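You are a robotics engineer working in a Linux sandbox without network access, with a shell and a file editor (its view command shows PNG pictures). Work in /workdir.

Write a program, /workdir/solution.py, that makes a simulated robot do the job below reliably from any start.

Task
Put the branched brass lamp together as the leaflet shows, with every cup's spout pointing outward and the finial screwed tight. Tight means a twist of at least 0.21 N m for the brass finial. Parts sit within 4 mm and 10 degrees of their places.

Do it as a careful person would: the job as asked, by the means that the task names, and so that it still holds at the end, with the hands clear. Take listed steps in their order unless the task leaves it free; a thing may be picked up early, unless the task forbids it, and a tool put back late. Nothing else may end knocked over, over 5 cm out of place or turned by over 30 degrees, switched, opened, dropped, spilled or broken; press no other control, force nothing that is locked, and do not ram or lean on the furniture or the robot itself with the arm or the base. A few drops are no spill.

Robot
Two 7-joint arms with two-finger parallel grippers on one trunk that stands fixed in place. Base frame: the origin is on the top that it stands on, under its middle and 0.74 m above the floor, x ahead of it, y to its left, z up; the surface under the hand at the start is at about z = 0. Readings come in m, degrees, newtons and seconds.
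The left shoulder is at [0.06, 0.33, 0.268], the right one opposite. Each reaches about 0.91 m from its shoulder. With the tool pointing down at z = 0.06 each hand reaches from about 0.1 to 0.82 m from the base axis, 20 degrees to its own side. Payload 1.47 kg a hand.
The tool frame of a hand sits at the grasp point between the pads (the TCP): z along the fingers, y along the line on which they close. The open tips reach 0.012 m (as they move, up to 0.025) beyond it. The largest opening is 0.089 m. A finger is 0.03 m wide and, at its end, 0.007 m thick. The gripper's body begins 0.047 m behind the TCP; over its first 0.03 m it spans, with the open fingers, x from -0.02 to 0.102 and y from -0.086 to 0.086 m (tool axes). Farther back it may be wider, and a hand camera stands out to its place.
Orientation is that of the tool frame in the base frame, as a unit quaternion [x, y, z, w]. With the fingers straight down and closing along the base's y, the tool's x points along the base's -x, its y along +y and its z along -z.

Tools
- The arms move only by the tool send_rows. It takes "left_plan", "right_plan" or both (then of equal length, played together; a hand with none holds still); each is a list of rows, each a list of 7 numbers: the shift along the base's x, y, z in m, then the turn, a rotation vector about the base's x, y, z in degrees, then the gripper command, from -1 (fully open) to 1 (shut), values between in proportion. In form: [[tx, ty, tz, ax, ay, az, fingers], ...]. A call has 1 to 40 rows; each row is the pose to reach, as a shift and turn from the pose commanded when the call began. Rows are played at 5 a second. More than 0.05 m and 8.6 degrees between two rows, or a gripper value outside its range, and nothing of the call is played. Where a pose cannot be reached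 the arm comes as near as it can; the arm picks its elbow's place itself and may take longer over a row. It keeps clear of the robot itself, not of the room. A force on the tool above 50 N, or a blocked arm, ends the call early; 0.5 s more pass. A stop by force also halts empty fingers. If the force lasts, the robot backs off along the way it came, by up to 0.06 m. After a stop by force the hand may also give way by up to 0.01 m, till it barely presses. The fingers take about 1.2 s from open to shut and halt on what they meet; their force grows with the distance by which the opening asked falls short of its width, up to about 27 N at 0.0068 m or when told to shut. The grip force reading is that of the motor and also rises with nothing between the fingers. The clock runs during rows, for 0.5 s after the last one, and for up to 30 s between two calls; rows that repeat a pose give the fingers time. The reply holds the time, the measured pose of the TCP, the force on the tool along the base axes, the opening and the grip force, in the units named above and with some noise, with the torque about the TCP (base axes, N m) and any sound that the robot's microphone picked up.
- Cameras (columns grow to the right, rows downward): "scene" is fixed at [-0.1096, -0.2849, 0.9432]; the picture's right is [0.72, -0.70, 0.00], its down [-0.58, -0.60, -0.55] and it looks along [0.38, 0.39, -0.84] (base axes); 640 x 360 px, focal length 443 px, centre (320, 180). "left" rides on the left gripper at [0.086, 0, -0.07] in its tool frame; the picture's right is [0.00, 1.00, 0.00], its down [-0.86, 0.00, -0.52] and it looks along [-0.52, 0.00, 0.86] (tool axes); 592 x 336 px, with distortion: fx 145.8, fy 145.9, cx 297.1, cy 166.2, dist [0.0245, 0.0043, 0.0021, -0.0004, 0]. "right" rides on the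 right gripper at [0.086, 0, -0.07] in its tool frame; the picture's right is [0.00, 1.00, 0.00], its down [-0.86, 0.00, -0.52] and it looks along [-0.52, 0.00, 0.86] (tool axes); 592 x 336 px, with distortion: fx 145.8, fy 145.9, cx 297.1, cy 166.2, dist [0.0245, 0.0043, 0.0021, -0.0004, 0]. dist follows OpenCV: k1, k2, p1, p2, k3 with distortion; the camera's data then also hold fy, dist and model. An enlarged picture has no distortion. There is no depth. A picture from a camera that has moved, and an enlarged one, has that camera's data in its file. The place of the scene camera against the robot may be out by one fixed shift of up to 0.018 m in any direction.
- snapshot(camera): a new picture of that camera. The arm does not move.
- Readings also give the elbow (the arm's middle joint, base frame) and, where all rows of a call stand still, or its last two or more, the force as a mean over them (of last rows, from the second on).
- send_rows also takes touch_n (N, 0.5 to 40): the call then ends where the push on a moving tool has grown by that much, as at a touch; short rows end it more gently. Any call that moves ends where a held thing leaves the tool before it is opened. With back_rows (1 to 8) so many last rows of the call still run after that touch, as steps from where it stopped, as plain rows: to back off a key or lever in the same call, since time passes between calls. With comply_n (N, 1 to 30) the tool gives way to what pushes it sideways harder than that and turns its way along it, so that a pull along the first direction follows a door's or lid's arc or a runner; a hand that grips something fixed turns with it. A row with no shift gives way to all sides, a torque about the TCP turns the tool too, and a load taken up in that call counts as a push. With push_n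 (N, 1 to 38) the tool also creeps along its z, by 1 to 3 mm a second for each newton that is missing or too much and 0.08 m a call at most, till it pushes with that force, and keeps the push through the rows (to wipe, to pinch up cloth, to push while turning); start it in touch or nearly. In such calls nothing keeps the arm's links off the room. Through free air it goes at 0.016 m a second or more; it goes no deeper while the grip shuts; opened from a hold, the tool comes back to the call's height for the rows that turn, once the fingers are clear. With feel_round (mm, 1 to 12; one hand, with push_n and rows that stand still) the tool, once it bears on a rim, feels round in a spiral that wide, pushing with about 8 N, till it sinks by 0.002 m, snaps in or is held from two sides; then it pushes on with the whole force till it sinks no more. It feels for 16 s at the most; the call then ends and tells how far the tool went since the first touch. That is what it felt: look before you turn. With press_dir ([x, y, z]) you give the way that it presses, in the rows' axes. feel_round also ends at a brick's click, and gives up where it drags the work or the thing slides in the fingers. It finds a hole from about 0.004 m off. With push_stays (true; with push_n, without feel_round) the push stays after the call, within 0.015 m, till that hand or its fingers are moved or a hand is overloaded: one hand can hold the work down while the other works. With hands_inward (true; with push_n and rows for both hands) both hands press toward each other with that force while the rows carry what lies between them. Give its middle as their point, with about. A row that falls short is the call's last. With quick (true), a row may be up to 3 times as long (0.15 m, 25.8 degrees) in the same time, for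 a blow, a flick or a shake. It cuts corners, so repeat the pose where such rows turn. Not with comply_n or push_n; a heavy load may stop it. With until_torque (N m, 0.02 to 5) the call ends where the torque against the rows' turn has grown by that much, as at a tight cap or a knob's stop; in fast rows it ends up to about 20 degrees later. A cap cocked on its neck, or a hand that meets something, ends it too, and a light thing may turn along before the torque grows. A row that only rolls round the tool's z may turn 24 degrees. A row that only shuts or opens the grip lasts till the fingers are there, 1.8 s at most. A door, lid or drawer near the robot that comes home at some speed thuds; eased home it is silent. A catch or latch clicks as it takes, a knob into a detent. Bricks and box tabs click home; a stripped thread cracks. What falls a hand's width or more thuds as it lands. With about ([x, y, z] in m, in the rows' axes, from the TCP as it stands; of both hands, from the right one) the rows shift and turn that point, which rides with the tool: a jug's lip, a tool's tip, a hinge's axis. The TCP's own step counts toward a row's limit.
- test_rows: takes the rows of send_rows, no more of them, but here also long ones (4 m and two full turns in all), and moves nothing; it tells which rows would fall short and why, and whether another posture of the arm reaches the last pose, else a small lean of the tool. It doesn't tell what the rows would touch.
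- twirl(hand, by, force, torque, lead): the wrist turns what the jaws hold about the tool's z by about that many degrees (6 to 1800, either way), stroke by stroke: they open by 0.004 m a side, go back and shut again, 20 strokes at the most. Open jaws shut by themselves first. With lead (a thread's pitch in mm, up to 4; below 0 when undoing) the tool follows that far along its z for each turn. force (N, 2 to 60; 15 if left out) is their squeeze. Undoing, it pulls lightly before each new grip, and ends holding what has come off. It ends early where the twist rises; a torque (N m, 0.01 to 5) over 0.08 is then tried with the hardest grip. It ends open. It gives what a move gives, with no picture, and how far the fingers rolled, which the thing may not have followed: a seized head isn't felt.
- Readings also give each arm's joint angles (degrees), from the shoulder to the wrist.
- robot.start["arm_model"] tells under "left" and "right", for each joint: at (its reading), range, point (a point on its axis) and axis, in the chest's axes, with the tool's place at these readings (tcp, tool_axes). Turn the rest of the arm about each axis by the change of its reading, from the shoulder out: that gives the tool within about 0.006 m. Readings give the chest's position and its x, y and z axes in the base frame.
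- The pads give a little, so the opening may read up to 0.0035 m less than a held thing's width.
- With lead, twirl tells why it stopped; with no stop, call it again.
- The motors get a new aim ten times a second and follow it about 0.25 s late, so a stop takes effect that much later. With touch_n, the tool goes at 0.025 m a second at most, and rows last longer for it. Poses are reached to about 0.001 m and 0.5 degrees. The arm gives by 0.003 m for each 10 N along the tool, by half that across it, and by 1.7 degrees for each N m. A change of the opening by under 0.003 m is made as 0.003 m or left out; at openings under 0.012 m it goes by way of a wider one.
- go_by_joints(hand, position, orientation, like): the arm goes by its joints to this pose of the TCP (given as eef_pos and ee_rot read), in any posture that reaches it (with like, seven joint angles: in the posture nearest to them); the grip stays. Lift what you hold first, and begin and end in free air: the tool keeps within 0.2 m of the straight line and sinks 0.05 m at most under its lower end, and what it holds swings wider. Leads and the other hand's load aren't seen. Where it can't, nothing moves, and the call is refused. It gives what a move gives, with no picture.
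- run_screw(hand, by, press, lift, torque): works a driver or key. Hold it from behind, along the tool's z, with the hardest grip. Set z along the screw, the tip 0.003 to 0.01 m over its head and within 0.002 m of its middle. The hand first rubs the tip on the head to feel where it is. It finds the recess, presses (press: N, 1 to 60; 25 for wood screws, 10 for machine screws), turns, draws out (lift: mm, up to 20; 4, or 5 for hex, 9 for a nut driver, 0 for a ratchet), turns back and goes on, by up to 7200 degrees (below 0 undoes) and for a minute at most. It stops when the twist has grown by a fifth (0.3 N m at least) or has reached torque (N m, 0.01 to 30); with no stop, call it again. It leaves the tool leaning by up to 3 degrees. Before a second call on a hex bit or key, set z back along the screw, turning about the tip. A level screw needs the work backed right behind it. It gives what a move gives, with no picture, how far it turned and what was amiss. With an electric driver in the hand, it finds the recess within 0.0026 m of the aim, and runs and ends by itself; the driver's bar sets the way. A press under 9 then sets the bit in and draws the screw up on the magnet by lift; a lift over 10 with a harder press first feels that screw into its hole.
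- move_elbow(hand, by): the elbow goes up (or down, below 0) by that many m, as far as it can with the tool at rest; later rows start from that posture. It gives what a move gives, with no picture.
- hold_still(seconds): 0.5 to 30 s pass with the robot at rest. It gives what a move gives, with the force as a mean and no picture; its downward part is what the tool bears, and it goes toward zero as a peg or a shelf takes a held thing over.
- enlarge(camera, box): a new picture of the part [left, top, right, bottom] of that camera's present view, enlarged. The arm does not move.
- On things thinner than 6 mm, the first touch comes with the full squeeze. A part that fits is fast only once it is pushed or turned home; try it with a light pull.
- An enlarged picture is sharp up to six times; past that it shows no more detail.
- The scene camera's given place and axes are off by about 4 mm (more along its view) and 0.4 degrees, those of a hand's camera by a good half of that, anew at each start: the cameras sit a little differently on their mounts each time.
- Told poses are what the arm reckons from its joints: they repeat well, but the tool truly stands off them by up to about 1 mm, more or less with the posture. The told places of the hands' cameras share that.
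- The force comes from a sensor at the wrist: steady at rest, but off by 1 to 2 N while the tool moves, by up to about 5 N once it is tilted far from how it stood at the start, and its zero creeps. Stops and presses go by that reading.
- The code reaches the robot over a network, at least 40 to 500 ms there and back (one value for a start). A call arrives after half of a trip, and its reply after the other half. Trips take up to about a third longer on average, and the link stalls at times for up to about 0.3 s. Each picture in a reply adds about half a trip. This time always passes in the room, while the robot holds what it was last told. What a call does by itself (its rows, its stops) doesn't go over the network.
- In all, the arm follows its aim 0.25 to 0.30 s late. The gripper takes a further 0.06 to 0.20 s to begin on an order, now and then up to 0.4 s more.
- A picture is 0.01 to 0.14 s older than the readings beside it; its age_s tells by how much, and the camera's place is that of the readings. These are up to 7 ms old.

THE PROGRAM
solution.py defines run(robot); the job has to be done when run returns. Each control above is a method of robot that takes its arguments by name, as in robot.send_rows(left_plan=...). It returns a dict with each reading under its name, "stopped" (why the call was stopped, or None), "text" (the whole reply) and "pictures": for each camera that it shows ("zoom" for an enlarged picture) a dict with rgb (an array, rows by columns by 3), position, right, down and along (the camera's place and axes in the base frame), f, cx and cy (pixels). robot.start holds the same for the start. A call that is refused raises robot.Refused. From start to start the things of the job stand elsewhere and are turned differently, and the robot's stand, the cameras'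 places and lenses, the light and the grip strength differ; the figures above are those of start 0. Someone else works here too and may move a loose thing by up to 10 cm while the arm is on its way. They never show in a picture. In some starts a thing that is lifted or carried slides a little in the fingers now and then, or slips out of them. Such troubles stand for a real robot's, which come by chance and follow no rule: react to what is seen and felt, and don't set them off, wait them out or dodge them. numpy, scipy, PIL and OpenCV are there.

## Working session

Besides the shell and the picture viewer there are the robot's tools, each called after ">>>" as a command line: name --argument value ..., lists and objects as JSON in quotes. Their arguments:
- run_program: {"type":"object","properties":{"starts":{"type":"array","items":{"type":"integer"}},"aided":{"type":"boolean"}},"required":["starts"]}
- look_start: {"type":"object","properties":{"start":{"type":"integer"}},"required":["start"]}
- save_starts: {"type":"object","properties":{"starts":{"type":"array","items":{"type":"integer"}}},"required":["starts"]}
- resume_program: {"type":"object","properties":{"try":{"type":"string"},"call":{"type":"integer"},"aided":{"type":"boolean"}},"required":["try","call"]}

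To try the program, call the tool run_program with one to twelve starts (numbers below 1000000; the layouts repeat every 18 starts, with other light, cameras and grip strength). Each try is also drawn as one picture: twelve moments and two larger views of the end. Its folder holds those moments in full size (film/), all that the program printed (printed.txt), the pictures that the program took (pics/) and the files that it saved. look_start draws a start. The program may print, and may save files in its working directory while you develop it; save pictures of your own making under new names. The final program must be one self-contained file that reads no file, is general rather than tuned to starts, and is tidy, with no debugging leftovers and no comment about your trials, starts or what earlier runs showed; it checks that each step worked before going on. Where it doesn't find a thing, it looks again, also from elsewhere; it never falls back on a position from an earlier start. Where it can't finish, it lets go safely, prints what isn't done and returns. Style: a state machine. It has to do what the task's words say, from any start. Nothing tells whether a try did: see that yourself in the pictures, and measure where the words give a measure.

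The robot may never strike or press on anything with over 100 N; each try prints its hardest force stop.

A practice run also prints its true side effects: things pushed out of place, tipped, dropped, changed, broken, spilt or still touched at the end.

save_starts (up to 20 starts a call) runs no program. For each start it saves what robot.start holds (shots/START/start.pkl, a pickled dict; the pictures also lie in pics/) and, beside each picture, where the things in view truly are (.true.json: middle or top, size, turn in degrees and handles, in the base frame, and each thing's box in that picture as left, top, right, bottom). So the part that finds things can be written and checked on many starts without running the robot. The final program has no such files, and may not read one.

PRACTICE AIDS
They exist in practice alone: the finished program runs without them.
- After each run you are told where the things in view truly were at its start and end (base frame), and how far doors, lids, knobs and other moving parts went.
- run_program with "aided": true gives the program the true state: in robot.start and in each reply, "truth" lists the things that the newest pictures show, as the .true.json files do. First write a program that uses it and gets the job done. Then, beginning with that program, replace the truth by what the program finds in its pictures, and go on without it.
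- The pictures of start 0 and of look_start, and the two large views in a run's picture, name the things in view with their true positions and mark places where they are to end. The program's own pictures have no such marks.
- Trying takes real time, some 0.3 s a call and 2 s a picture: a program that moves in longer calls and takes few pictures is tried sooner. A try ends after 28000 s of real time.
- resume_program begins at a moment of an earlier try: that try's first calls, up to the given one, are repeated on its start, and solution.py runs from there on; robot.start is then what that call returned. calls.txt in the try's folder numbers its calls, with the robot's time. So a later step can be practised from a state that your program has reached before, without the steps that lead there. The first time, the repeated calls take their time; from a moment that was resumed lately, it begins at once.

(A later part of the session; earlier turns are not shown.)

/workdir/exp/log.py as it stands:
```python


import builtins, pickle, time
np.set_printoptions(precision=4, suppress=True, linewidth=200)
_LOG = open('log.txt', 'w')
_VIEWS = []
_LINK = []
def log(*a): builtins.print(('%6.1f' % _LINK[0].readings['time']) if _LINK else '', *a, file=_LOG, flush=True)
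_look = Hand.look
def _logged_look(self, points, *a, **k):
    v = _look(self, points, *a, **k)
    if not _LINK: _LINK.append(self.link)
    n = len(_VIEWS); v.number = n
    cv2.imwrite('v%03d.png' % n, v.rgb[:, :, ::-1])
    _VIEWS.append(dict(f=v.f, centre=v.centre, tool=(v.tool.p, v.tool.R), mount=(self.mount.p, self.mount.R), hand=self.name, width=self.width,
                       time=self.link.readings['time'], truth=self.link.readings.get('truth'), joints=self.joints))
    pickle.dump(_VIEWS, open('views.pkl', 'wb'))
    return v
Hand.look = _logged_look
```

```bash
cd /workdir; ls; wc -l src/*; cat build.sh; cat src/10_geometry.py src/20_mesh.py
```

```text
build.sh
dev.py
devu.py
exp
m0.png
m1.png
mont.py
pics
runs
shots
solution.py
src
start0
t1.py
t10.py
t11.py
t12.py
t2.py
t3.py
t4.py
t5.py
t6.py
t7.py
t8.py
t9.py
   90 src/10_geometry.py
   96 src/20_mesh.py
  141 src/30_parts.py
  202 src/40_vision.py
  170 src/45_finding.py
   57 src/50_kinematics.py
  123 src/60_hand.py
  879 total
#!/bin/bash
cd /workdir
if [ $# -eq 0 ]; then cat src/[0-9]*.py > solution.py; else cat src/[0-9]*.py exp/log.py "$@" > solution.py; fi
python3 -c "import ast;ast.parse(open('solution.py').read())"
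from functools import lru_cache

import cv2
import numpy as np
from scipy.linalg import block_diag
from scipy.spatial import cKDTree
from scipy.spatial.transform import Rotation

MM = 0.001
EX, EY, UP = np.eye(3)


# ---------------------------------------------------------------- geometry

def unit(v):
    v = np.asarray(v, float)
    return v / np.maximum(np.linalg.norm(v, axis=-1, keepdims=True), 1e-12)


def turn(axis, degrees):
    return Rotation.from_rotvec(unit(axis) * np.radians(degrees)).as_matrix()


def square(R):
    """The rotation nearest to a rounded matrix."""
    return Rotation.from_matrix(R).as_matrix()


def heading(v):
    return float(np.degrees(np.arctan2(v[1], v[0])))


def towards(degrees):
    return turn(UP, degrees)[:, 0]


def wrap(degrees):
    return (degrees + 180.0) % 360.0 - 180.0


def angle(a, b):
    return float(np.degrees(np.arccos(np.clip(unit(a) @ unit(b), -1, 1))))


def swing(a, b):
    """The smallest rotation that takes direction a to direction b."""
    axis = np.cross(a, b)
    if np.linalg.norm(axis) < 1e-9:
        axis = np.cross(a, EX if abs(unit(a)[0]) < 0.9 else EY)
    return turn(axis, angle(a, b))


def level(v):
    return np.asarray(v, float) * [1, 1, 0]


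class Pose:
    """A rigid transform: position p and rotation matrix R."""

    def __init__(self, p=(0, 0, 0), R=np.eye(3)):
        self.p = np.array(p, float)
        self.R = np.array(R, float)

    def __call__(self, points):
        return np.asarray(points) @ self.R.T + self.p

    def __mul__(self, other):
        return Pose(self(other.p), self.R @ other.R)

    def inv(self):
        return Pose(-self.R.T @ self.p, self.R.T)

    def shifted(self, by):
        return Pose(self.p + by, self.R)

    def turned(self, R, about):
        return Pose(R @ (self.p - about) + about, R @ self.R)

    def degrees_to(self, other):
        return float(np.degrees(Rotation.from_matrix(other.R @ self.R.T).magnitude()))

    @property
    def tilt(self):
        return angle(self.R[:, 2], UP)

    @property
    def yaw(self):
        return heading(self.R[:, 0])


# ---------------------------------------------------------------- shapes

def loft(rings):
    """Vertices and triangles of a capped tube through closed rings of points (mm)."""
    rings = np.asarray(rings, float)
    count, n = rings.shape[:2]
    points = np.vstack([rings.reshape(-1, 3), rings[0].mean(0), rings[-1].mean(0)]) * MM
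    a = np.arange(n)
    b = (a + 1) % n
    faces = [np.c_[b, a, np.full(n, count * n)],
             np.c_[a + (count - 1) * n, b + (count - 1) * n, np.full(n, count * n + 1)]]
    for k in np.arange(count - 1) * n:
        faces += [np.c_[k + a, k + b, k + n + b], np.c_[k + a, k + n + b, k + n + a]]
    faces = np.vstack(faces)
    if np.linalg.det(points[faces]).sum() < 0:
        faces = faces[:, ::-1]
    return points, faces


def lathe(profile, n=40, at=(0, 0), bulge=None):
    """A body turned about z from (radius, height) pairs; bulge(angle, r, z) adds to the radius."""
    a = np.arange(n) * 2 * np.pi / n
    rings = []
    for r, z in profile:
        radius = r + (bulge(a, r, z) if bulge else 0)
        rings.append(np.c_[at[0] + radius * np.cos(a), at[1] + radius * np.sin(a), np.full(n, z)])
    return loft(rings)


def box(x, y, z):
    return loft([[(x[0], y[0], h), (x[1], y[0], h), (x[1], y[1], h), (x[0], y[1], h)] for h in z])


def sweep(path, half=4.0, wide=3.87, bevel=0.6):
    """A square bar along a path in the xz plane."""
    path = np.array(path, float)
    d = unit(np.diff(path, axis=0))
    tangents = unit(np.vstack([d[:1], d[:-1] + d[1:], d[-1:]]))
    section = [(half, wide - bevel), (half - bevel, wide), (bevel - half, wide), (-half, wide - bevel)]
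    section += [(a, -b) for a, b in section[::-1]]
    return loft([[(x - a * tz, b, z + a * tx) for a, b in section] for (x, z), (tx, tz) in zip(path, tangents)])


class Shape:
    """A triangle mesh that can tell which of its edges show in a picture."""

    def __init__(self, pieces, openings=(), crease=55):
        starts = np.cumsum([0] + [len(p) for p, _ in pieces])
        self.points = np.vstack([p for p, _ in pieces])
        self.faces = np.vstack([f + s for (_, f), s in zip(pieces, starts)])
        corners = self.points[self.faces]
        self.normals = unit(np.cross(corners[:, 1] - corners[:, 0], corners[:, 2] - corners[:, 0]))
        sides = np.sort(self.faces[:, [0, 1, 1, 2, 2, 0]].reshape(-1, 2), axis=1)
        order = np.lexsort(sides.T)
        self.edges = sides[order[::2]]
        first, second = order[::2] // 3, order[1::2] // 3
        self.flanks = np.stack([self.normals[first], self.normals[second]], 1)
        self.convex = np.einsum('ij,ij->i', self.normals[first],
                                corners[second].mean(1) - corners[first].mean(1)) < 0
        bend = np.einsum('ij,ij->i', self.flanks[:, 0], self.flanks[:, 1])
        self.sharp = self.convex & (bend < np.cos(np.radians(crease)))
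        for outline in openings:
            n = len(outline)
            ring = len(self.points) + np.arange(n)
            self.points = np.vstack([self.points, np.asarray(outline) * MM])
            self.edges = np.vstack([self.edges, np.c_[ring, np.roll(ring, -1)]])
            self.flanks = np.concatenate([self.flanks, np.tile(UP, (n, 2, 1))])
            self.convex = np.r_[self.convex, np.ones(n, bool)]
            self.sharp = np.r_[self.sharp, np.ones(n, bool)]
        self.middle = (self.points.min(0) + self.points.max(0)) / 2
        self.radius = np.linalg.norm(self.points - self.middle, axis=1).max()

    def outline(self, eye, spacing):
        """Evenly spaced samples (edge number, share along it) of the edges that show from eye."""
        a, b = self.points[self.edges[:, 0]], self.points[self.edges[:, 1]]
        sight = unit(eye - (a + b) / 2)
        facing = np.einsum('ijk,ik->ij', self.flanks, sight)
        rim = self.convex & (facing[:, 0] * facing[:, 1] < 0)
        shown = np.flatnonzero(rim | (self.sharp & (facing.min(1) > 0.1)))
        length = np.linalg.norm(np.cross(b - a, sight)[shown], axis=1)
        ends = np.cumsum(length)
        at = np.arange(spacing / 2, ends[-1], spacing)
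        k = np.searchsorted(ends, at)
        return shown[k], 1 - (ends[k] - at) / length[k], rim[shown[k]]

    def cloud(self, spacing):
        """Points spread over the surface, about spacing apart."""
        corners = self.points[self.faces]
        area = np.linalg.norm(np.cross(corners[:, 1] - corners[:, 0], corners[:, 2] - corners[:, 0]), axis=1) / 2
        rng = np.random.default_rng(0)
        count = int(8 * area.sum() / spacing ** 2)
        picked = corners[rng.choice(len(area), count, p=area / area.sum())]
        points = np.einsum('ij,ijk->ik', rng.dirichlet(np.ones(3), count), picked)
        return points[np.unique(np.round(points / spacing), axis=0, return_index=True)[1]]
```

```bash
cd /workdir; cat src/30_parts.py
```

```text
# ---------------------------------------------------------------- the gripper and the things, in mm

MOUNT = Pose([0.086, 0, -0.07], turn(EY, -31.17) @ turn(UP, 90))


def tip_reach(width):
    """How far the fingertips stand beyond the TCP at an opening."""
    return float(np.interp(width / MM, [0, 15, 30, 45, 60, 75, 88.8], [24.6, 25.1, 24.8, 23.4, 21, 17.1, 12.2])) * MM


def rounded(x, y, corner):
    """The outline of a rectangle with rounded corners."""
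    centres = [(x[1] - corner, y[1] - corner), (x[0] + corner, y[1] - corner),
               (x[0] + corner, y[0] + corner), (x[1] - corner, y[0] + corner)]
    return [(u + corner * np.cos(a), v + corner * np.sin(a))
            for k, (u, v) in enumerate(centres) for a in np.radians(90 * k + np.array([0, 30, 60, 90]))]


def fingers(width):
    tip = tip_reach(width) / MM
    pieces = []
    for side in (-1, 1):
        for half, z, y, corner in [(14.7, (tip - 44.8, tip - 1.4), (0, 2.2), 2.7),
                                   (15, (tip - 46, tip + 0.1), (2.2, 7.35), 2.15),
                                   (8.2, (tip - 50, tip - 10), (7.35, 13.7), 3.2)]:
            pieces.append(loft([[(u, side * (width / MM / 2 + face), v) for u, v in rounded((-half, half), z, corner)]
                                for face in y]))
    return Shape(pieces, crease=120)


def hand_boxes(width):
    """Boxes round the hand, in its tool frame: four for the fingers, then the rest."""
    tip, gap = tip_reach(width) / MM, width / MM / 2
    wide = max(63, gap + 42)
    boxes = [((-x, x), sorted((side * (gap + y[0]), side * (gap + y[1]))), z) for x, y, z in
             [(15, (0, 7.4), (tip - 46, tip)), (8.2, (7.4, 13.7), (tip - 46, tip - 10)),
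              (14, (0, 22), (tip - 52, tip - 36))] for side in (-1, 1)]
    boxes += [((-20, 20), (-wide, wide), (-80, min(tip - 50, -47))), ((-30, 30), (-50, 50), (-80, -47)),
              ((-20, 20), (gap + 14, wide), (-50, tip - 50)), ((-20, 20), (-wide, -gap - 14), (-50, tip - 50)),
              ((-45, 45), (-63, 63), (-170, -80)), ((-57, -30), (-19, 19), (-120, -79)),
              ((76, 111), (-13, 13), (-100, -64)), ((35, 90), (-13, 13), (-130, -84))]
    return np.array(boxes) * MM


def bored(profile, n=40):
    """A turned part with a bore for the rod, chamfered below."""
    return lathe([(4.55, 1.2), (5.75, 0), *profile, (4.55, profile[-1][1]), (4.55, 1.3)], n)


def spout(a, r, z):
    return 9.8 * np.exp(-np.abs(wrap(np.degrees(a))) / 14.65) * np.clip((z - 16.7) / 15.6, 0, 1) ** 1.26 * (r > 12)


def dish_points(a, r, z):
    return 8.2 * np.exp(-np.abs((np.degrees(a) + 36) % 72 - 36) / 6.4) * np.clip((z - 5) / 9.2, 0, 1) * (r > 30)


def rod(start):
    return lathe([(3.8, z) for z in np.linspace(start, 235.1, 5)] + [(2.65, 236)], 24)


def tray(side):
    rings = [[(x, y, z) for x, y in rounded((d - 135, 135 - d), (d - 145, 145 - d), 16 - d)]
             for d, z in [(1, 0), (0, 12), (3, 12), (4, 4)]]
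    return Shape([loft(rings), box((-105, 35), sorted((14 * side, 36 * side)), (4, 25.5)),
                  box((-105, 35), sorted((80 * side, 96 * side)), (4, 17.5))])


class Kind:
    """A sort of thing: its shape, how often it looks alike in a turn (0: round) and how to hold it."""

    def __init__(self, name, shape, count=1, symmetry=0, seat=None, grip=None, spacing=0.003):
        self.name, self.shape, self.count, self.symmetry, self.seat = name, shape, count, symmetry, seat
        self.cloud = shape.cloud(spacing)
        if grip:
            x, z, self.width, self.depth = np.array(grip) * MM
            self.grip = np.array([x, 0, z])


ROD_TOP = 0.236
TRAY_FLOOR = 0.004
HOLES = [Pose(20 * MM * (towards(a) + UP), turn(UP, a)) for a in range(0, 360, 60)]
HOLE_RIM = 4.2 * MM * np.array([(1, 1, 0), (-1, 1, 0), (-1, -1, 0), (1, -1, 0)])
PEG_TIP = np.array([0, 0, -15]) * MM
SOCKET = Pose(np.array([75.9, 0, 17]) * MM)
ROD_TIP = Shape([rod(205)])

FOOT = Kind('foot', Shape([lathe([(73.6, 0), (73.6, 5.2), (70.7, 7.6), (65.5, 8.3), (63.6, 12.8), (55.9, 14.8),
                                  (27.8, 23.4), (19.9, 32.4), (21.2, 34.5), (19, 40)], 72), rod(39)]), spacing=0.004)
THICK_STEM = Kind('thick stem', Shape([bored([(18, 0), (17.7, 4.1), (12.2, 7.4), (12.5, 9.3), (20.7, 17), (20.7, 28.9),
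                                              (12, 38.3), (11.6, 41.5), (16.8, 45.8), (17.1, 50)])]),
                  seat=0.040, grip=(0, 23, 41.4, 10))
HUB = Kind('hub', Shape([bored([(26, 0), (29, 3), (29, 19.4), (28.4, 20)], 48)], [h(HOLE_RIM) / MM for h in HOLES]),
           symmetry=6, seat=0.090, grip=(0, 11.5, 58, 6))
SLIM_STEM = Kind('slim stem', Shape([bored([(12.3, 0), (12.4, 5.8), (8.9, 10.1), (10.3, 31.7), (15.7, 41.4),
                                            (15.6, 52.2), (10.5, 56.5), (11, 60)])]),
                 seat=0.110, grip=(0, 47, 31.4, 11))
ARM = Kind('arm', Shape([sweep([(0.4, 4), (1.1, 11.3), (2, 15.7), (3.5, 18.5), (6, 21), (14.1, 24.7), (17.8, 25.4),
                                (21.7, 24.8), (25.6, 23.2), (28.8, 20), (35.6, 8.3), (38, 4.4), (41.7, 1.5),
                                (45.1, -0.2), (65, -4.3), (68, -4.5), (70.9, -3.3), (73.6, -0.8), (74.9, 3.3),
                                (75.8, 12.3)]),
                         sweep([(0, -15), (0, 0.5)], 3.87, 3.9, 0.5), box((-4.1, 7.9), (-4.5, 4.5), (0, 4.5)),
                         lathe([(6.2, 12), (11.4, 17.2), (11.4, 30.9), (9.45, 30.9), (9.45, 17)], 32, (75.9, 0))],
                        crease=60),
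           count=6, symmetry=1, grip=(75.9, 24, 22.8, 9), spacing=0.0025)
CUP = Kind('cup', Shape([lathe([(7, 0), (8, 1), (8, 16.7), (19.2, 21.9), (20.7, 25.9), (20.7, 32.3), (18.7, 32.3),
                                (18.2, 25.9), (10, 21.9)], 72, bulge=spout)]),
           count=6, symmetry=1, grip=(0, 29, 41.4, 9))
RING = Kind('ring', Shape([bored([(11.4, 0), (20.6, 2.8), (20.5, 11.3), (10.4, 14)])]),
            seat=0.170, grip=(0, 7, 41, 5.5))
DISH = Kind('dish', Shape([lathe([(4.55, 1.2), (5.75, 0), (20, 0), (42, 5), (48.3, 14.2), (46.1, 14.2), (40, 6),
                                  (12.25, 4), (12.25, 24), (4.55, 24), (4.55, 1.3)], 90, bulge=dish_points)]),
            symmetry=5, seat=0.184, grip=(0, 15, 24.5, 7))
BEAD = Kind('bead', Shape([bored([(10, 0), (14.2, 3.4), (14.2, 12.7), (10.2, 16)])]),
            seat=0.208, grip=(0, 8, 28.4, 5.5))
FINIAL = Kind('finial', Shape([lathe([(4.55, 10), (4.55, 1.2), (5.75, 0), (11.1, 0), (11, 5), (16, 11.2),
                                      (15.9, 23.5), (7.1, 34.4), (8.9, 40.7), (1.5, 63.3)])]),
              seat=0.224, grip=(0, 17, 32, 9))
LEAFLET_ORDER = [THICK_STEM, HUB, SLIM_STEM, ARM, CUP, RING, DISH, BEAD, FINIAL]

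TRAYS = [Kind('tray', tray(side), spacing=0.003) for side in (1, -1)]
HOLDER = Kind('cup holder', Shape([lathe([(16, 0), (16, 15)])]))
LEAFLET = Kind('leaflet', Shape([loft([[(0, y, 3), (149, y, 261), (195, y, 0)] for y in (-210, 210)])]), spacing=0.008)
POST = Kind('post', Shape([lathe([(50, 0), (50, 110)])]), spacing=0.008)
PEDESTAL = Kind('pedestal', Shape([lathe([(64, 0), (64, 12), (48, 16), (50, 180), (50, 320)])]), spacing=0.006)


class Thing:
    def __init__(self, kind, pose):
        self.kind, self.pose = kind, pose
        self.fitted = False

    @property
    def middle(self):
        return self.pose(self.kind.shape.middle)

    @property
    def points(self):
        return self.pose(self.kind.cloud)
```

```bash
cd /workdir; cat src/40_vision.py
```

```text
# ---------------------------------------------------------------- pictures

def stitch(tiles):
    """One picture, its focal length and its centre from enlargements taken at one place."""
    f = float(tiles[0]['f'])
    centres = [np.array([tile['cx'], tile['cy']], float) - 0.5 for tile in tiles]
    if len(tiles) == 1:
        return np.asarray(tiles[0]['rgb']), f, centres[0]
    scales = [f / tile['f'] for tile in tiles]
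    low = np.min([-k * c for k, c in zip(scales, centres)], 0)
    high = np.max([k * (PICTURE - 2 - c) for k, c in zip(scales, centres)], 0)
    size = tuple((high - low).astype(int).tolist())
    total, weights = 0, 0
    for tile, k, c in zip(tiles, scales, centres):
        warp = np.c_[k * np.eye(2), -k * c - low]
        rgb = np.asarray(tile['rgb'], np.float32)
        inward = cv2.distanceTransform(np.pad(np.ones(rgb.shape[:2], np.uint8), 1), cv2.DIST_L1, 3)[1:-1, 1:-1]
        weight = cv2.warpAffine(inward, warp, size)[..., None] + 1e-4
        total = total + weight * cv2.warpAffine(rgb, warp, size, borderMode=cv2.BORDER_REPLICATE)
        weights = weights + weight
    return np.round(total / weights).astype(np.uint8), f, -low


class View:
    """An undistorted picture with the pose of its camera (x right, y down, z along)."""

    def __init__(self, rgb, f, centre, camera, beside=()):
        self.rgb, self.f, self.centre = rgb, f, centre
        self.camera = camera
        self.beside = list(beside)
        self.size = np.array(self.rgb.shape[1::-1])
        smooth = cv2.GaussianBlur(self.rgb.astype(np.float32), (0, 0), 0.9)
        self.tone = np.log(smooth + 14)

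    def project(self, points):
        q = (np.asarray(points) - self.camera.p) @ self.camera.R
        depth = np.maximum(q[..., 2], 1e-3)
        return self.f * q[..., :2] / depth[..., None] + self.centre, depth

    def inside(self, pixels, margin=0):
        return np.all((pixels >= margin) & (pixels <= self.size - 1 - margin), axis=-1)

    def ray(self, pixels):
        q = (np.asarray(pixels, float) - self.centre) / self.f
        return unit(np.concatenate([q, np.ones_like(q[..., :1])], -1) @ self.camera.R.T)

    def on_level(self, pixels, z):
        ray = self.ray(pixels)
        return self.camera.p + ray * ((z - self.camera.p[2]) / ray[..., 2:])

    def likeness(self, colour):
        """How much each pixel looks like brass or like a blue tray; far below 0 behind the hand."""
        yellow = self.tone @ np.array([0.6, 0.4, -1], np.float32)
        yellow -= np.median(yellow[(yellow > -0.1) & (yellow < 0.4)])
        result = np.clip((yellow - 0.15) / 0.22 if colour == 'brass' else (-yellow - 0.2) / 0.2, 0, 1)
        result = cv2.morphologyEx(result, cv2.MORPH_CLOSE, np.ones((7, 7), np.uint8))
        for shape, pose in self.beside:
            for face in np.round(self.project(pose(shape.points))[0][shape.faces]).astype(np.int32):
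                cv2.fillConvexPoly(result, face, -100)
        return result

    def flattened(self, image, corner, cell, size):
        """An image of this view, laid on a level grid; far below 0 outside it."""
        lens = np.array([[self.f, 0, self.centre[0]], [0, self.f, self.centre[1]], [0, 0, 1]])
        warp = lens @ self.camera.R.T @ np.c_[cell * EY, cell * EX, corner - self.camera.p]
        return cv2.warpPerspective(image, warp, (int(size[1]), int(size[0])), borderValue=-100,
                                   flags=cv2.INTER_LINEAR | cv2.WARP_INVERSE_MAP)

    def hidden(self, points, shape, pose, slack=0.0012):
        """Which points have the shape between them and the camera."""
        pixels, depth = self.project(points)
        corners = pose(shape.points)[shape.faces]
        front = np.einsum('ij,ij->i', shape.normals @ pose.R.T, self.camera.p - corners[:, 0]) > 0
        flat, far = self.project(corners[front])
        keep = far.min(1) > 0.002
        flat, far = flat[keep], far[keep]
        low, high = flat.min(1), flat.max(1)
        i, t = np.nonzero((pixels[:, None, 0] >= low[:, 0]) & (pixels[:, None, 0] <= high[:, 0])
                          & (pixels[:, None, 1] >= low[:, 1]) & (pixels[:, None, 1] <= high[:, 1]))
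        d = flat[t] - pixels[i, None]
        e = np.roll(d, -1, axis=1)
        share = np.roll(d[..., 0] * e[..., 1] - d[..., 1] * e[..., 0], -1, axis=1)
        total = share.sum(1, keepdims=True)
        share = share / np.where(np.abs(total) < 1e-9, np.inf, total)
        covered = (share.min(1) > 1e-6) & ((share / far[t]).sum(1) * (depth[i] - slack) > 1)
        result = np.zeros(len(pixels), bool)
        result[i[covered]] = True
        return result


class Edges:
    """The edges that a shape at a pose should show in a view, and the true ones near each."""

    CHOICES = 6

    def __init__(self, view, shape, pose, reach, others=(), count=260):
        eye = pose.inv()(view.camera.p)
        self.scale = view.f / max(view.project(pose(shape.middle))[1], 0.03)
        spacing = max(3.0 / self.scale, 12 * shape.radius / count)
        edge, share, rim = shape.outline(eye, spacing)
        ends = pose(shape.points[shape.edges[edge]])
        points = ends[:, 0] + share[:, None] * (ends[:, 1] - ends[:, 0])
        pixels, depth = view.project(points)
        along = unit(view.project(points + 1e-4 * unit(ends[:, 1] - ends[:, 0]))[0] - pixels)
        normal = np.c_[along[:, 1], -along[:, 0]]
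        outward = view.project(points + 1e-4 * shape.flanks[edge].sum(1) @ pose.R.T)[0] - pixels
        normal *= np.where(np.einsum('ij,ij->i', normal, outward) < 0, -1, 1)[:, None]
        keep = np.flatnonzero(view.inside(pixels, 4) & (depth > 0.02))
        for other, place in [(shape, pose), *others, *view.beside]:
            if len(keep):
                keep = keep[~view.hidden(points[keep], other, place)]
        self.view, self.edge, self.share, self.rim = view, edge[keep], share[keep], rim[keep]
        self.points, self.pixels, self.normal = points[keep], pixels[keep], normal[keep]
        q = (self.pixels - view.centre) / view.f
        self.pull = (np.c_[self.normal, -np.einsum('ij,ij->i', self.normal, q)]
                     @ view.camera.R.T) * (view.f / depth[keep])[:, None]
        self.offset = np.zeros((len(keep), self.CHOICES))
        self.strength = np.zeros((len(keep), self.CHOICES))
        if len(keep):
            self.search(int(np.clip(reach * self.scale, 5, 70)))

    def search(self, reach):
        steps = np.arange(-reach - 2, reach + 3)
        along = np.c_[-self.normal[:, 1], self.normal[:, 0]]
        line = self.pixels[:, None] + steps[:, None] * self.normal[:, None]
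        tone = 0
        for side in (-2, 0, 2):
            at = (line + side * along[:, None]).astype(np.float32)
            tone = tone + cv2.remap(self.view.tone, at, None, cv2.INTER_LINEAR,
                                    borderMode=cv2.BORDER_REPLICATE) / 3
        slope = (tone[:, 2:] - tone[:, :-2]) / 2
        grey = slope.mean(2)
        change = np.sqrt(grey ** 2 + 3 * ((slope - grey[..., None]) ** 2).mean(2))
        before, here, after = change[:, :-2], change[:, 1:-1], change[:, 2:]
        peak = np.where((here >= before) & (here > after), np.maximum(here - 0.012, 0), 0)
        exact = steps[2:-2] + np.clip(0.5 * (before - after) / np.minimum(before - 2 * here + after, -1e-9), -1, 1)
        best = np.argsort(-peak, axis=1)[:, :self.CHOICES]
        self.offset = np.take_along_axis(exact, best, 1)
        peak = np.take_along_axis(peak, best, 1)
        self.strength = peak / (peak + 0.035)


class Fit:
    """The result of fitting a shape: its pose, and the share of its edges that were found."""

    def __init__(self, pose, found, count, spread):
        self.pose, self.found, self.count, self.spread = pose, found, count, spread


def spread(shift, degrees, axes=np.eye(3)):
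    """How far a guessed pose may be off: a matrix that takes unit noise to a shift and a turn."""
    result = np.zeros((6, 6))
    result[:3, :3] = axes * np.maximum(np.broadcast_to(shift, 3), 1e-6)
    result[3:, 3:] = axes * np.radians(np.maximum(np.broadcast_to(degrees, 3), 1e-3))
    return result


def fit(views, shape, guess, doubt, others=(), tries=40, slack=0.0):
    """Move a shape from a guessed pose, within the doubt about it, until its edges match the views.

    others are shapes with poses that may hide it; slack is how far the views may disagree.
    """
    pivot = guess(shape.middle)
    reach = 2.5 * (np.linalg.norm(doubt[:3], 2) + 0.5 * shape.radius * np.linalg.norm(doubt[3:], 2) + slack)
    rng = np.random.default_rng(1)
    size = 6 + 2 * len(views) * (slack > 0)
    state, pose = np.zeros(size), guess
    for stage in range(3):
        sets = [Edges(view, shape, pose, reach, others) for view in views]
        count = sum(len(s.points) for s in sets)
        if count < 12:
            return Fit(guess, 0.0, count, doubt)
        about = pivot + doubt[:3] @ state[:6]
        J = np.vstack([np.c_[s.pull, np.cross(s.points - about, s.pull)] for s in sets]) @ doubt
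        if slack:
            J = np.c_[J, block_diag(*[slack * s.scale * s.normal for s in sets])]
        offset = np.vstack([s.offset for s in sets]) - (J[:, 6:] @ state[6:])[:, None]
        strength = np.vstack([s.strength for s in sets])
        widest = max(reach * max(s.scale for s in sets) / 4, 1.5)
        starts = np.zeros((tries if stage == 0 else max(tries // 4, 1), size))
        starts[1:, :6] = rng.normal(size=(len(starts) - 1, 6))
        if stage:
            starts[1:] *= np.minimum(1, widest / np.maximum(np.sqrt((J ** 2).mean(0)), 1e-6))
        for width in np.geomspace(min(widest, 12), 1.0, 14):
            miss = offset - (starts @ J.T)[..., None]
            weight = strength * np.exp(-0.5 * (miss / width) ** 2)
            weight /= weight.sum(2, keepdims=True) + 0.15
            trust = 0.25 / width ** 2
            normal = trust * (J.T * weight.sum(2)[:, None]) @ J + np.eye(size)
            force = trust * (weight * miss).sum(2) @ J - (state + starts)
            starts += np.linalg.solve(normal, force[..., None])[..., 0]
        miss = offset - (starts @ J.T)[..., None]
        match = (strength * np.exp(-0.5 * (miss / 1.3) ** 2)).max(2)
        best = np.argmax(match.sum(1) - ((state + starts) ** 2).sum(1))
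        state = state + starts[best]
        step = doubt @ state[:6]
        pose = guess.turned(Rotation.from_rotvec(step[3:]).as_matrix(), pivot).shifted(step[:3])
        reach = max(reach / 3, 0.0012 + 2 * slack)
    left = doubt @ np.linalg.cholesky(np.linalg.inv(normal[best])[:6, :6])
    return Fit(pose, float((match[best] > 0.2).mean()), count, left)
```

```bash
cd /workdir; cat src/45_finding.py
```

```text
# ---------------------------------------------------------------- finding things

CELL = 0.0025


def resting(kind, standing):
    """The rotations in which a part is looked for: standing as it should, or in any other way."""
    if kind is ARM:
        return [turn(UP, yaw) @ turn(EX, roll) @ turn(EY, 5 * (abs(roll) < 45)) for yaw in range(0, 360, 10)
                for roll in (0, -25, 25, -65, 65, -92, 92)] * (not standing)
    spins = [0] if not kind.symmetry else np.arange(0, 360 / kind.symmetry, 30 if kind is CUP else 18)
    if standing or kind is FOOT:
        return [turn(UP, spin) for spin in spins] * standing
    upside_down = [turn(UP, spin) @ turn(EX, 180) for spin in spins if kind not in (RING, BEAD, FINIAL)]
    lean = {CUP: 60, FINIAL: 100}.get(kind, 90)
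    lying = [turn(UP, yaw) @ turn(EY, lean) @ turn(UP, spin) for yaw in range(0, 360, 20)
             for spin in (spins[1::2] if kind is CUP else [0]) if kind is not DISH]
    return upside_down + lying


def pattern(kind, R):
    """Points on top of a part that rests so, and points just beside it, which tell it from others."""
    rng = np.random.default_rng(0)
    points = kind.cloud[kind.cloud[:, 2] < 0.07] @ R.T
    plan = np.zeros((200, 200), np.uint8)
    plan[tuple(np.round(points[:, :2] / MM).astype(int).T + 100)] = 1
    plan = cv2.morphologyEx(plan, cv2.MORPH_CLOSE, np.ones((7, 7), np.uint8))
    within, apart = (cv2.distanceTransform(side, cv2.DIST_L2, 3) for side in (plan, 1 - plan))
    tree = cKDTree(points[:, :2])
    probes = []
    for zone in (within > 2, (apart > 3.5) & (apart < 6)):
        places = (rng.permutation(np.argwhere(zone))[:44] - 100) * MM
        probes.append(np.c_[places, points[tree.query(places, 5)[1], 2].max(1) - MM])
    return R, *probes, points[:, 2].min()


@lru_cache(maxsize=None)
def patterns(kind, standing):
    return [pattern(kind, R) for R in resting(kind, standing)]


class Hull:
    """The space over the table in cells, each rated by how much of a colour all views show there."""

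    def __init__(self, views, colour, low, high):
        self.low = np.array(low, float)
        size = ((np.array(high) - low) / CELL).astype(int) + 1
        least, total, seen = np.ones(size, np.float32), np.zeros(size, np.float32), np.zeros(size, np.float32)
        for view in views:
            shade = view.likeness(colour)
            layers = np.dstack([view.flattened(shade, self.low + k * CELL * UP, CELL, size[:2]) for k in range(size[2])])
            shown = layers >= 0
            least = np.where(shown, np.minimum(least, layers), least)
            total += layers * shown
            seen += shown
        self.rating = (0.7 * least + 0.3 * total / np.maximum(seen, 1)) * (seen >= 2)

    def at(self, points):
        cells = np.round((points - self.low) / CELL).astype(int)
        return self.rating[tuple(np.moveaxis(np.clip(cells, 0, np.array(self.rating.shape) - 1), -1, 0))]

    def clear(self, thing):
        """Forget the cells over and under a thing."""
        points = thing.points
        cells = np.round((points[points[:, 2] < 0.08] - self.low)[:, :2] / CELL).astype(int)
        cells = cells[np.all((cells >= 0) & (cells < self.rating.shape[:2]), axis=1)]
        plan = np.zeros(self.rating.shape[:2], np.uint8)
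        plan[tuple(cells.T)] = 1
        self.rating[cv2.dilate(plan, np.ones((3, 3), np.uint8)) > 0] = 0

    def guesses(self, kind, standing):
        """Rated poses at which a part would fill the cells."""
        filled = self.low + CELL * np.argwhere(self.rating > 0.45)
        for R, inner, outer, lowest in patterns(kind, standing):
            places = filled - inner[0]
            lift = places[:, 2] + lowest
            places = places[(lift > -0.002) & (lift < (0.006 if standing else 0.024))]
            for few in (inner[1:4], inner[4:12]):
                places = places[self.at(places[:, None] + few).mean(1) > 0.5]
            scores = self.at(places[:, None] + inner).mean(1) - 0.7 * self.at(places[:, None] + outer).mean(1)
            while len(scores) and scores.max() > 0.5:
                best = places[scores.argmax()]
                yield scores.max(), Thing(kind, Pose(best, R))
                scores = np.where(np.linalg.norm(level(places - best), axis=1) < 0.02, 0, scores)


def showing(views, thing, most=3):
    """The views that show a thing best."""
    good = [view for view in views if view.inside(view.project(thing.middle)[0], 25)]
    return sorted(good, key=lambda view: np.linalg.norm(view.camera.p - thing.middle))[:most]


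def confirm(views, hull, thing, standing):
    """Fit a guessed part to the views; returns how well it then matches them, from 0 to 1."""
    kind = thing.kind
    spin = 0 if not kind.symmetry else 8
    doubt = spread(0.002, [0.5, 0.5, spin]) if standing else spread([0.002, 0.002, 0.004], [8, 8, 5])
    holder = [(HOLDER.shape, thing.pose)] * (kind is CUP and standing)
    result = fit(showing(views, thing), kind.shape, thing.pose, doubt, holder, tries=16, slack=0.0008)
    thing.pose = result.pose
    _, inner, outer, lowest = pattern(kind, thing.pose.R)
    if thing.pose.p[2] + lowest < -0.004:
        return 0.0
    return result.found * min(1, hull.at(thing.pose.p + inner).mean() + 0.15) - 0.2 * hull.at(thing.pose.p + outer).mean()


def find_parts(views, kinds, low, high, known=()):
    """The brass parts of these kinds that the views show in a region, besides the known things."""
    hull = Hull(views, 'brass', low, high)
    found = []
    for thing in known:
        hull.clear(thing)
    for standing in (True, False):
        wanted = [kind for kind in kinds if sum(thing.kind is kind for _, thing in found) < kind.count]
        guesses = sorted((g for kind in wanted for g in hull.guesses(kind, standing)), key=lambda g: -g[0])
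        while guesses:
            top, first = guesses[0]
            near = [g for g in guesses if np.linalg.norm(level(g[1].middle - first.middle)) < 0.012]
            guesses = [g for g in guesses if g not in near]
            tried, trials = [], []
            for score, thing in near:
                if score > top - 0.25 and tried.count(thing.kind) < (6 if thing.kind is ARM else 4) and len(tried) < 10:
                    tried.append(thing.kind)
                    trials.append((float(confirm(views, hull, thing, standing)), thing))
            merit, thing = max(trials, key=lambda trial: trial[0])
            TRACE(top, [(round(m, 2), t.kind.name) for m, t in trials], thing)
            if merit > 0.75:
                found.append((merit, thing))
                hull.clear(thing)
                guesses = [g for g in guesses if np.linalg.norm(level(g[1].middle - thing.middle)) > 0.15
                           or hull.at(g[1].points[::7]).mean() > 0.3]
    found.sort(key=lambda entry: -entry[0])
    return [thing for kind in kinds for thing in [t for _, t in found if t.kind is kind][:kind.count]]


def find_trays(views, low, high):
    hull = Hull(views, 'blue', [*low[:2], 0.008], [*high[:2], 0.009])
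    blue = cv2.morphologyEx((hull.rating[..., 0] > 0.5).astype(np.uint8), cv2.MORPH_OPEN, np.ones((2, 2), np.uint8))
    trays = []
    for contour in cv2.findContours(blue, cv2.RETR_EXTERNAL, cv2.CHAIN_APPROX_SIMPLE)[0]:
        centre, size, degrees = cv2.minAreaRect(np.ascontiguousarray(contour[..., ::-1]))
        if min(size) * CELL > 0.2:
            guess = Pose(level(hull.low) + CELL * np.r_[centre, 0], turn(UP, (degrees + 45) % 90 - 45))
            fits = [fit(showing(views, Thing(kind, guess)), kind.shape, guess, spread([0.003, 0.003, 0], [0, 0, 1]),
                        slack=0.0008) for kind in TRAYS]
            best = int(np.argmax([result.found for result in fits]))
            trays.append(Thing(TRAYS[best], fits[best].pose))
    return trays


def find_leaflet(views):
    """The leaflet's stand, by the contrast along the lower edge and the sides of its white face."""
    slope = unit([149, 0, 258])
    edge = [(y * EY, slope) for y in np.linspace(-0.2, 0.2, 12)]
    edge += [(side * 0.21 * EY + d * slope, -side * EY) for side in (-1, 1) for d in np.linspace(0.01, 0.13, 7)]
    probes = np.array([[p + 0.004 * inward, p - 0.004 * inward] for p, inward in edge]) + 0.003 * UP
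    places = np.stack(np.meshgrid(np.arange(0.36, 0.66, 0.004), np.arange(-0.2, 0.25, 0.005), 0), -1).reshape(-1, 3)
    trials = []
    for yaw in range(-14, 15, 2):
        points = places[:, None, None] + probes @ turn(UP, yaw).T
        score = np.zeros(len(places))
        for view in views:
            pixels = view.project(points)[0]
            tone = cv2.remap(view.tone[..., 2].copy(), pixels.reshape(len(places), -1, 2).astype(np.float32), None,
                             cv2.INTER_LINEAR).reshape(len(places), -1, 2)
            score += (np.clip(tone[..., 0] - tone[..., 1], -0.2, 0.2) * view.inside(pixels, 20).all(2)).sum(1)
        trials.append((score.max(), Pose(places[score.argmax()], turn(UP, yaw))))
    return Thing(LEAFLET, max(trials, key=lambda trial: trial[0])[1])
```

```bash
cd /workdir; cat src/50_kinematics.py src/60_hand.py
```

```text
# ---------------------------------------------------------------- kinematics

class Chain:
    """The joints of one robot arm. All methods work on many postures at once."""

    EASY = np.array([0, -20, 0, 120, 0, 80, 0.0])
    FLIPPED = np.array([0, -20, 0, 120, 170, -80, 0.0])
    CARE = np.array([0.6, 0.3, 1, 0.1, 0.5, 0.1, 0])

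    def __init__(self, model, chest):
        self.zero = np.array(model['at'], float)
        self.low, self.high = np.array(model['range'], float).T + [[4], [-4]]
        self.point = chest(model['point'])
        self.axis = unit(np.array(model['axis']) @ chest.R.T)
        self.tool = chest * Pose(model['tcp'], square(np.transpose(model['tool_axes'])))
        self.skew = np.cross(np.eye(3), self.axis[:, None])

    def forward(self, joints):
        """Tool positions and rotations, and each joint's point and axis."""
        a = np.radians(np.atleast_2d(joints) - self.zero)[..., None, None]
        steps = np.eye(3) + np.sin(a) * self.skew + (1 - np.cos(a)) * (self.skew @ self.skew)
        R, shift = np.tile(np.eye(3), (len(a), 1, 1)), 0
        points, axes = [], []
        for i in range(7):
            points.append(R @ self.point[i] + shift)
            axes.append(R @ self.axis[i])
            R = R @ steps[:, i]
            shift = points[i] - R @ self.point[i]
        return R @ self.tool.p + shift, R @ self.tool.R, np.stack(points, 1), np.stack(axes, 1)

    def solve(self, poses, start=None, style=EASY):
        """Joint angles for the poses, from start or else in a style, and whether each pose is reached."""
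        goal = np.array([pose.p for pose in poses])
        axes_wanted = np.array([pose.R for pose in poses])
        away = goal - 0.2 * axes_wanted[:, :, 2] - self.point[0]
        liked = np.tile(style, (len(poses), 1))
        liked[:, 0] = np.degrees(np.arctan2(away[:, 1], away[:, 0])) * self.axis[0, 2]
        joints = liked.copy() if start is None else np.array(start, float)
        rounds = 24 if start is None else 10
        for k in range(rounds + 1):
            p, R, points, axes = self.forward(joints)
            miss = np.c_[goal - p, 0.3 * Rotation.from_matrix(axes_wanted @ R.swapaxes(1, 2)).as_rotvec()]
            if k == rounds:
                break
            J = np.concatenate([np.cross(axes, p[:, None] - points), 0.3 * axes], 2).swapaxes(1, 2)
            drift = 0.3 * self.CARE * np.radians(liked - joints) * (start is None and k < rounds - 5)
            rest = miss - np.einsum('ijk,ik->ij', J, drift)
            step = drift + np.einsum('ikj,ik->ij', J, np.linalg.solve(J @ J.swapaxes(1, 2) + 1e-4 * np.eye(6),
                                                                    rest[..., None])[..., 0])
            step[:, :6] /= np.maximum(1, np.abs(step[:, :6]).max(1, keepdims=True) / 0.4)
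            joints += np.degrees(step)
            joints[:, :6] = np.clip(joints[:, :6], self.low[:6], self.high[:6])
            if start is None:
                joints[:, 6] = wrap(joints[:, 6])
        return joints, (np.linalg.norm(miss, axis=1) < 0.001) & (np.abs(joints[:, 6]) < self.high[6] - 4)


# ---------------------------------------------------------------- the robot

WIDEST = 0.089
PICTURE = np.array([592, 336])


class Trouble(Exception):
    """A step did not work out."""


def facing(azimuth, tilt=0.0):
    """Tool axes pointing down, the camera toward an azimuth; a positive tilt lowers the camera."""
    return turn(UP, azimuth) @ turn(EY, tilt) @ np.diag([1.0, -1, -1])


def between(start, goal, count):
    """Poses along the straight way to a goal."""
    spin = Rotation.from_matrix(goal.R @ start.R.T).as_rotvec()
    return [Pose(start.p + t * (goal.p - start.p), Rotation.from_rotvec(t * spin).as_matrix() @ start.R)
            for t in np.arange(1, count + 1) / count]


class Link:
    """Calls the robot and keeps its newest readings."""

    def __init__(self, robot):
        self.robot = robot
        self.readings = dict(robot.start)

    def __call__(self, control, **arguments):
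        try:
            reply = getattr(self.robot, control)(**arguments)
        except self.robot.Refused as refusal:
            raise Trouble(f'{control} was refused: {refusal}') from None
        self.readings.update(reply)
        return reply


class Hand:
    """One arm with its gripper and camera."""

    def __init__(self, link, name):
        self.link, self.name = link, name
        self.side = 1 if name == 'left' else -1
        start = link.readings
        chest = Pose(start['chest position'], square(np.transpose(start['chest axes'])))
        self.chain = Chain(start['arm_model'][name], chest)
        self.optics = start['pictures'][name]
        self.mount = MOUNT
        self.bias = np.zeros(3)
        self.opening = WIDEST
        self.held = None
        self.grasp = None

    def read(self, what):
        return np.array(self.link.readings[f'{self.name}_{what}'], float)

    @property
    def pose(self):
        return Pose(self.read('eef_pos') + self.bias, Rotation.from_quat(self.read('ee_rot')).as_matrix())

    @property
    def joints(self):
        return self.read('joint angles')

    @property
    def width(self):
        return float(self.read('width'))

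    def rows(self, poses, start):
        jaws = float(np.clip(1 - 2 * self.opening / WIDEST, -1, 1))
        return {f'{self.name}_plan': [
            [*(pose.p - start.p).tolist(),
             *Rotation.from_matrix(pose.R @ start.R.T).as_rotvec(degrees=True).tolist(), jaws] for pose in poses]}

    def follow(self, poses, **options):
        """Play poses as rows; returns why the robot stopped, if it did."""
        start = self.pose
        for k in range(0, len(poses), 40):
            stopped = self.link('send_rows', **self.rows(poses[k:k + 40], start), **options)['stopped']
            if stopped:
                return stopped
            start = poses[k:k + 40][-1]
        return None

    def glide(self, goal, step=0.04, **options):
        start = self.pose
        count = int(max(np.linalg.norm(goal.p - start.p) / step, start.degrees_to(goal) / 8)) + 1
        return self.follow(between(start, goal, count) + [goal], **options)

    def swing_to(self, joints):
        p, R = self.chain.forward(joints)[:2]
        return self.link('go_by_joints', hand=self.name, position=p[0].tolist(), like=joints.tolist(),
                         orientation=Rotation.from_matrix(R[0]).as_quat().tolist())['stopped']

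    def set_jaws(self, opening):
        self.opening = min(opening, WIDEST)
        return self.follow([self.pose])

    def look(self, points, least=2.0):
        """A picture of the points, enlarged at least so many times and pieced together if need be."""
        q = (self.pose * MOUNT).inv()(points)
        middle = np.array([self.optics['cx'], self.optics['cy']])
        pixels = np.clip(self.optics['f'] * q[:, :2] / np.maximum(q[:, 2:], 0.02) + middle, 0, PICTURE)
        low, high = pixels.min(0), pixels.max(0)
        overlap = 5
        counts = np.maximum(np.ceil((high - low - overlap) / (PICTURE / least - overlap)), 1).astype(int)
        size = PICTURE * max((((high - low - overlap) / counts + overlap) / PICTURE).max(), 1 / 6)
        span = np.minimum(counts * (size - overlap) + overlap, PICTURE)
        corner = np.clip((low + high - span) / 2, 0, PICTURE - span)
        tiles = []
        for place in np.ndindex(*counts):
            at = corner + (span - size) * place / np.maximum(counts - 1, 1)
            box = np.clip([at, at + size], 0, PICTURE).ravel().tolist()
            tiles.append(self.link('enlarge', camera=self.name, box=box)['pictures']['zoom'])
        told = Pose(tiles[0]['position'], square(np.transpose([tiles[0][k] for k in ('right', 'down', 'along')])))
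        tool = told * MOUNT.inv()
        self.bias = tool.p - self.read('eef_pos')
        view = View(*stitch(tiles), tool * self.mount, [(fingers(self.width), tool)])
        view.tool = tool
        return view
```

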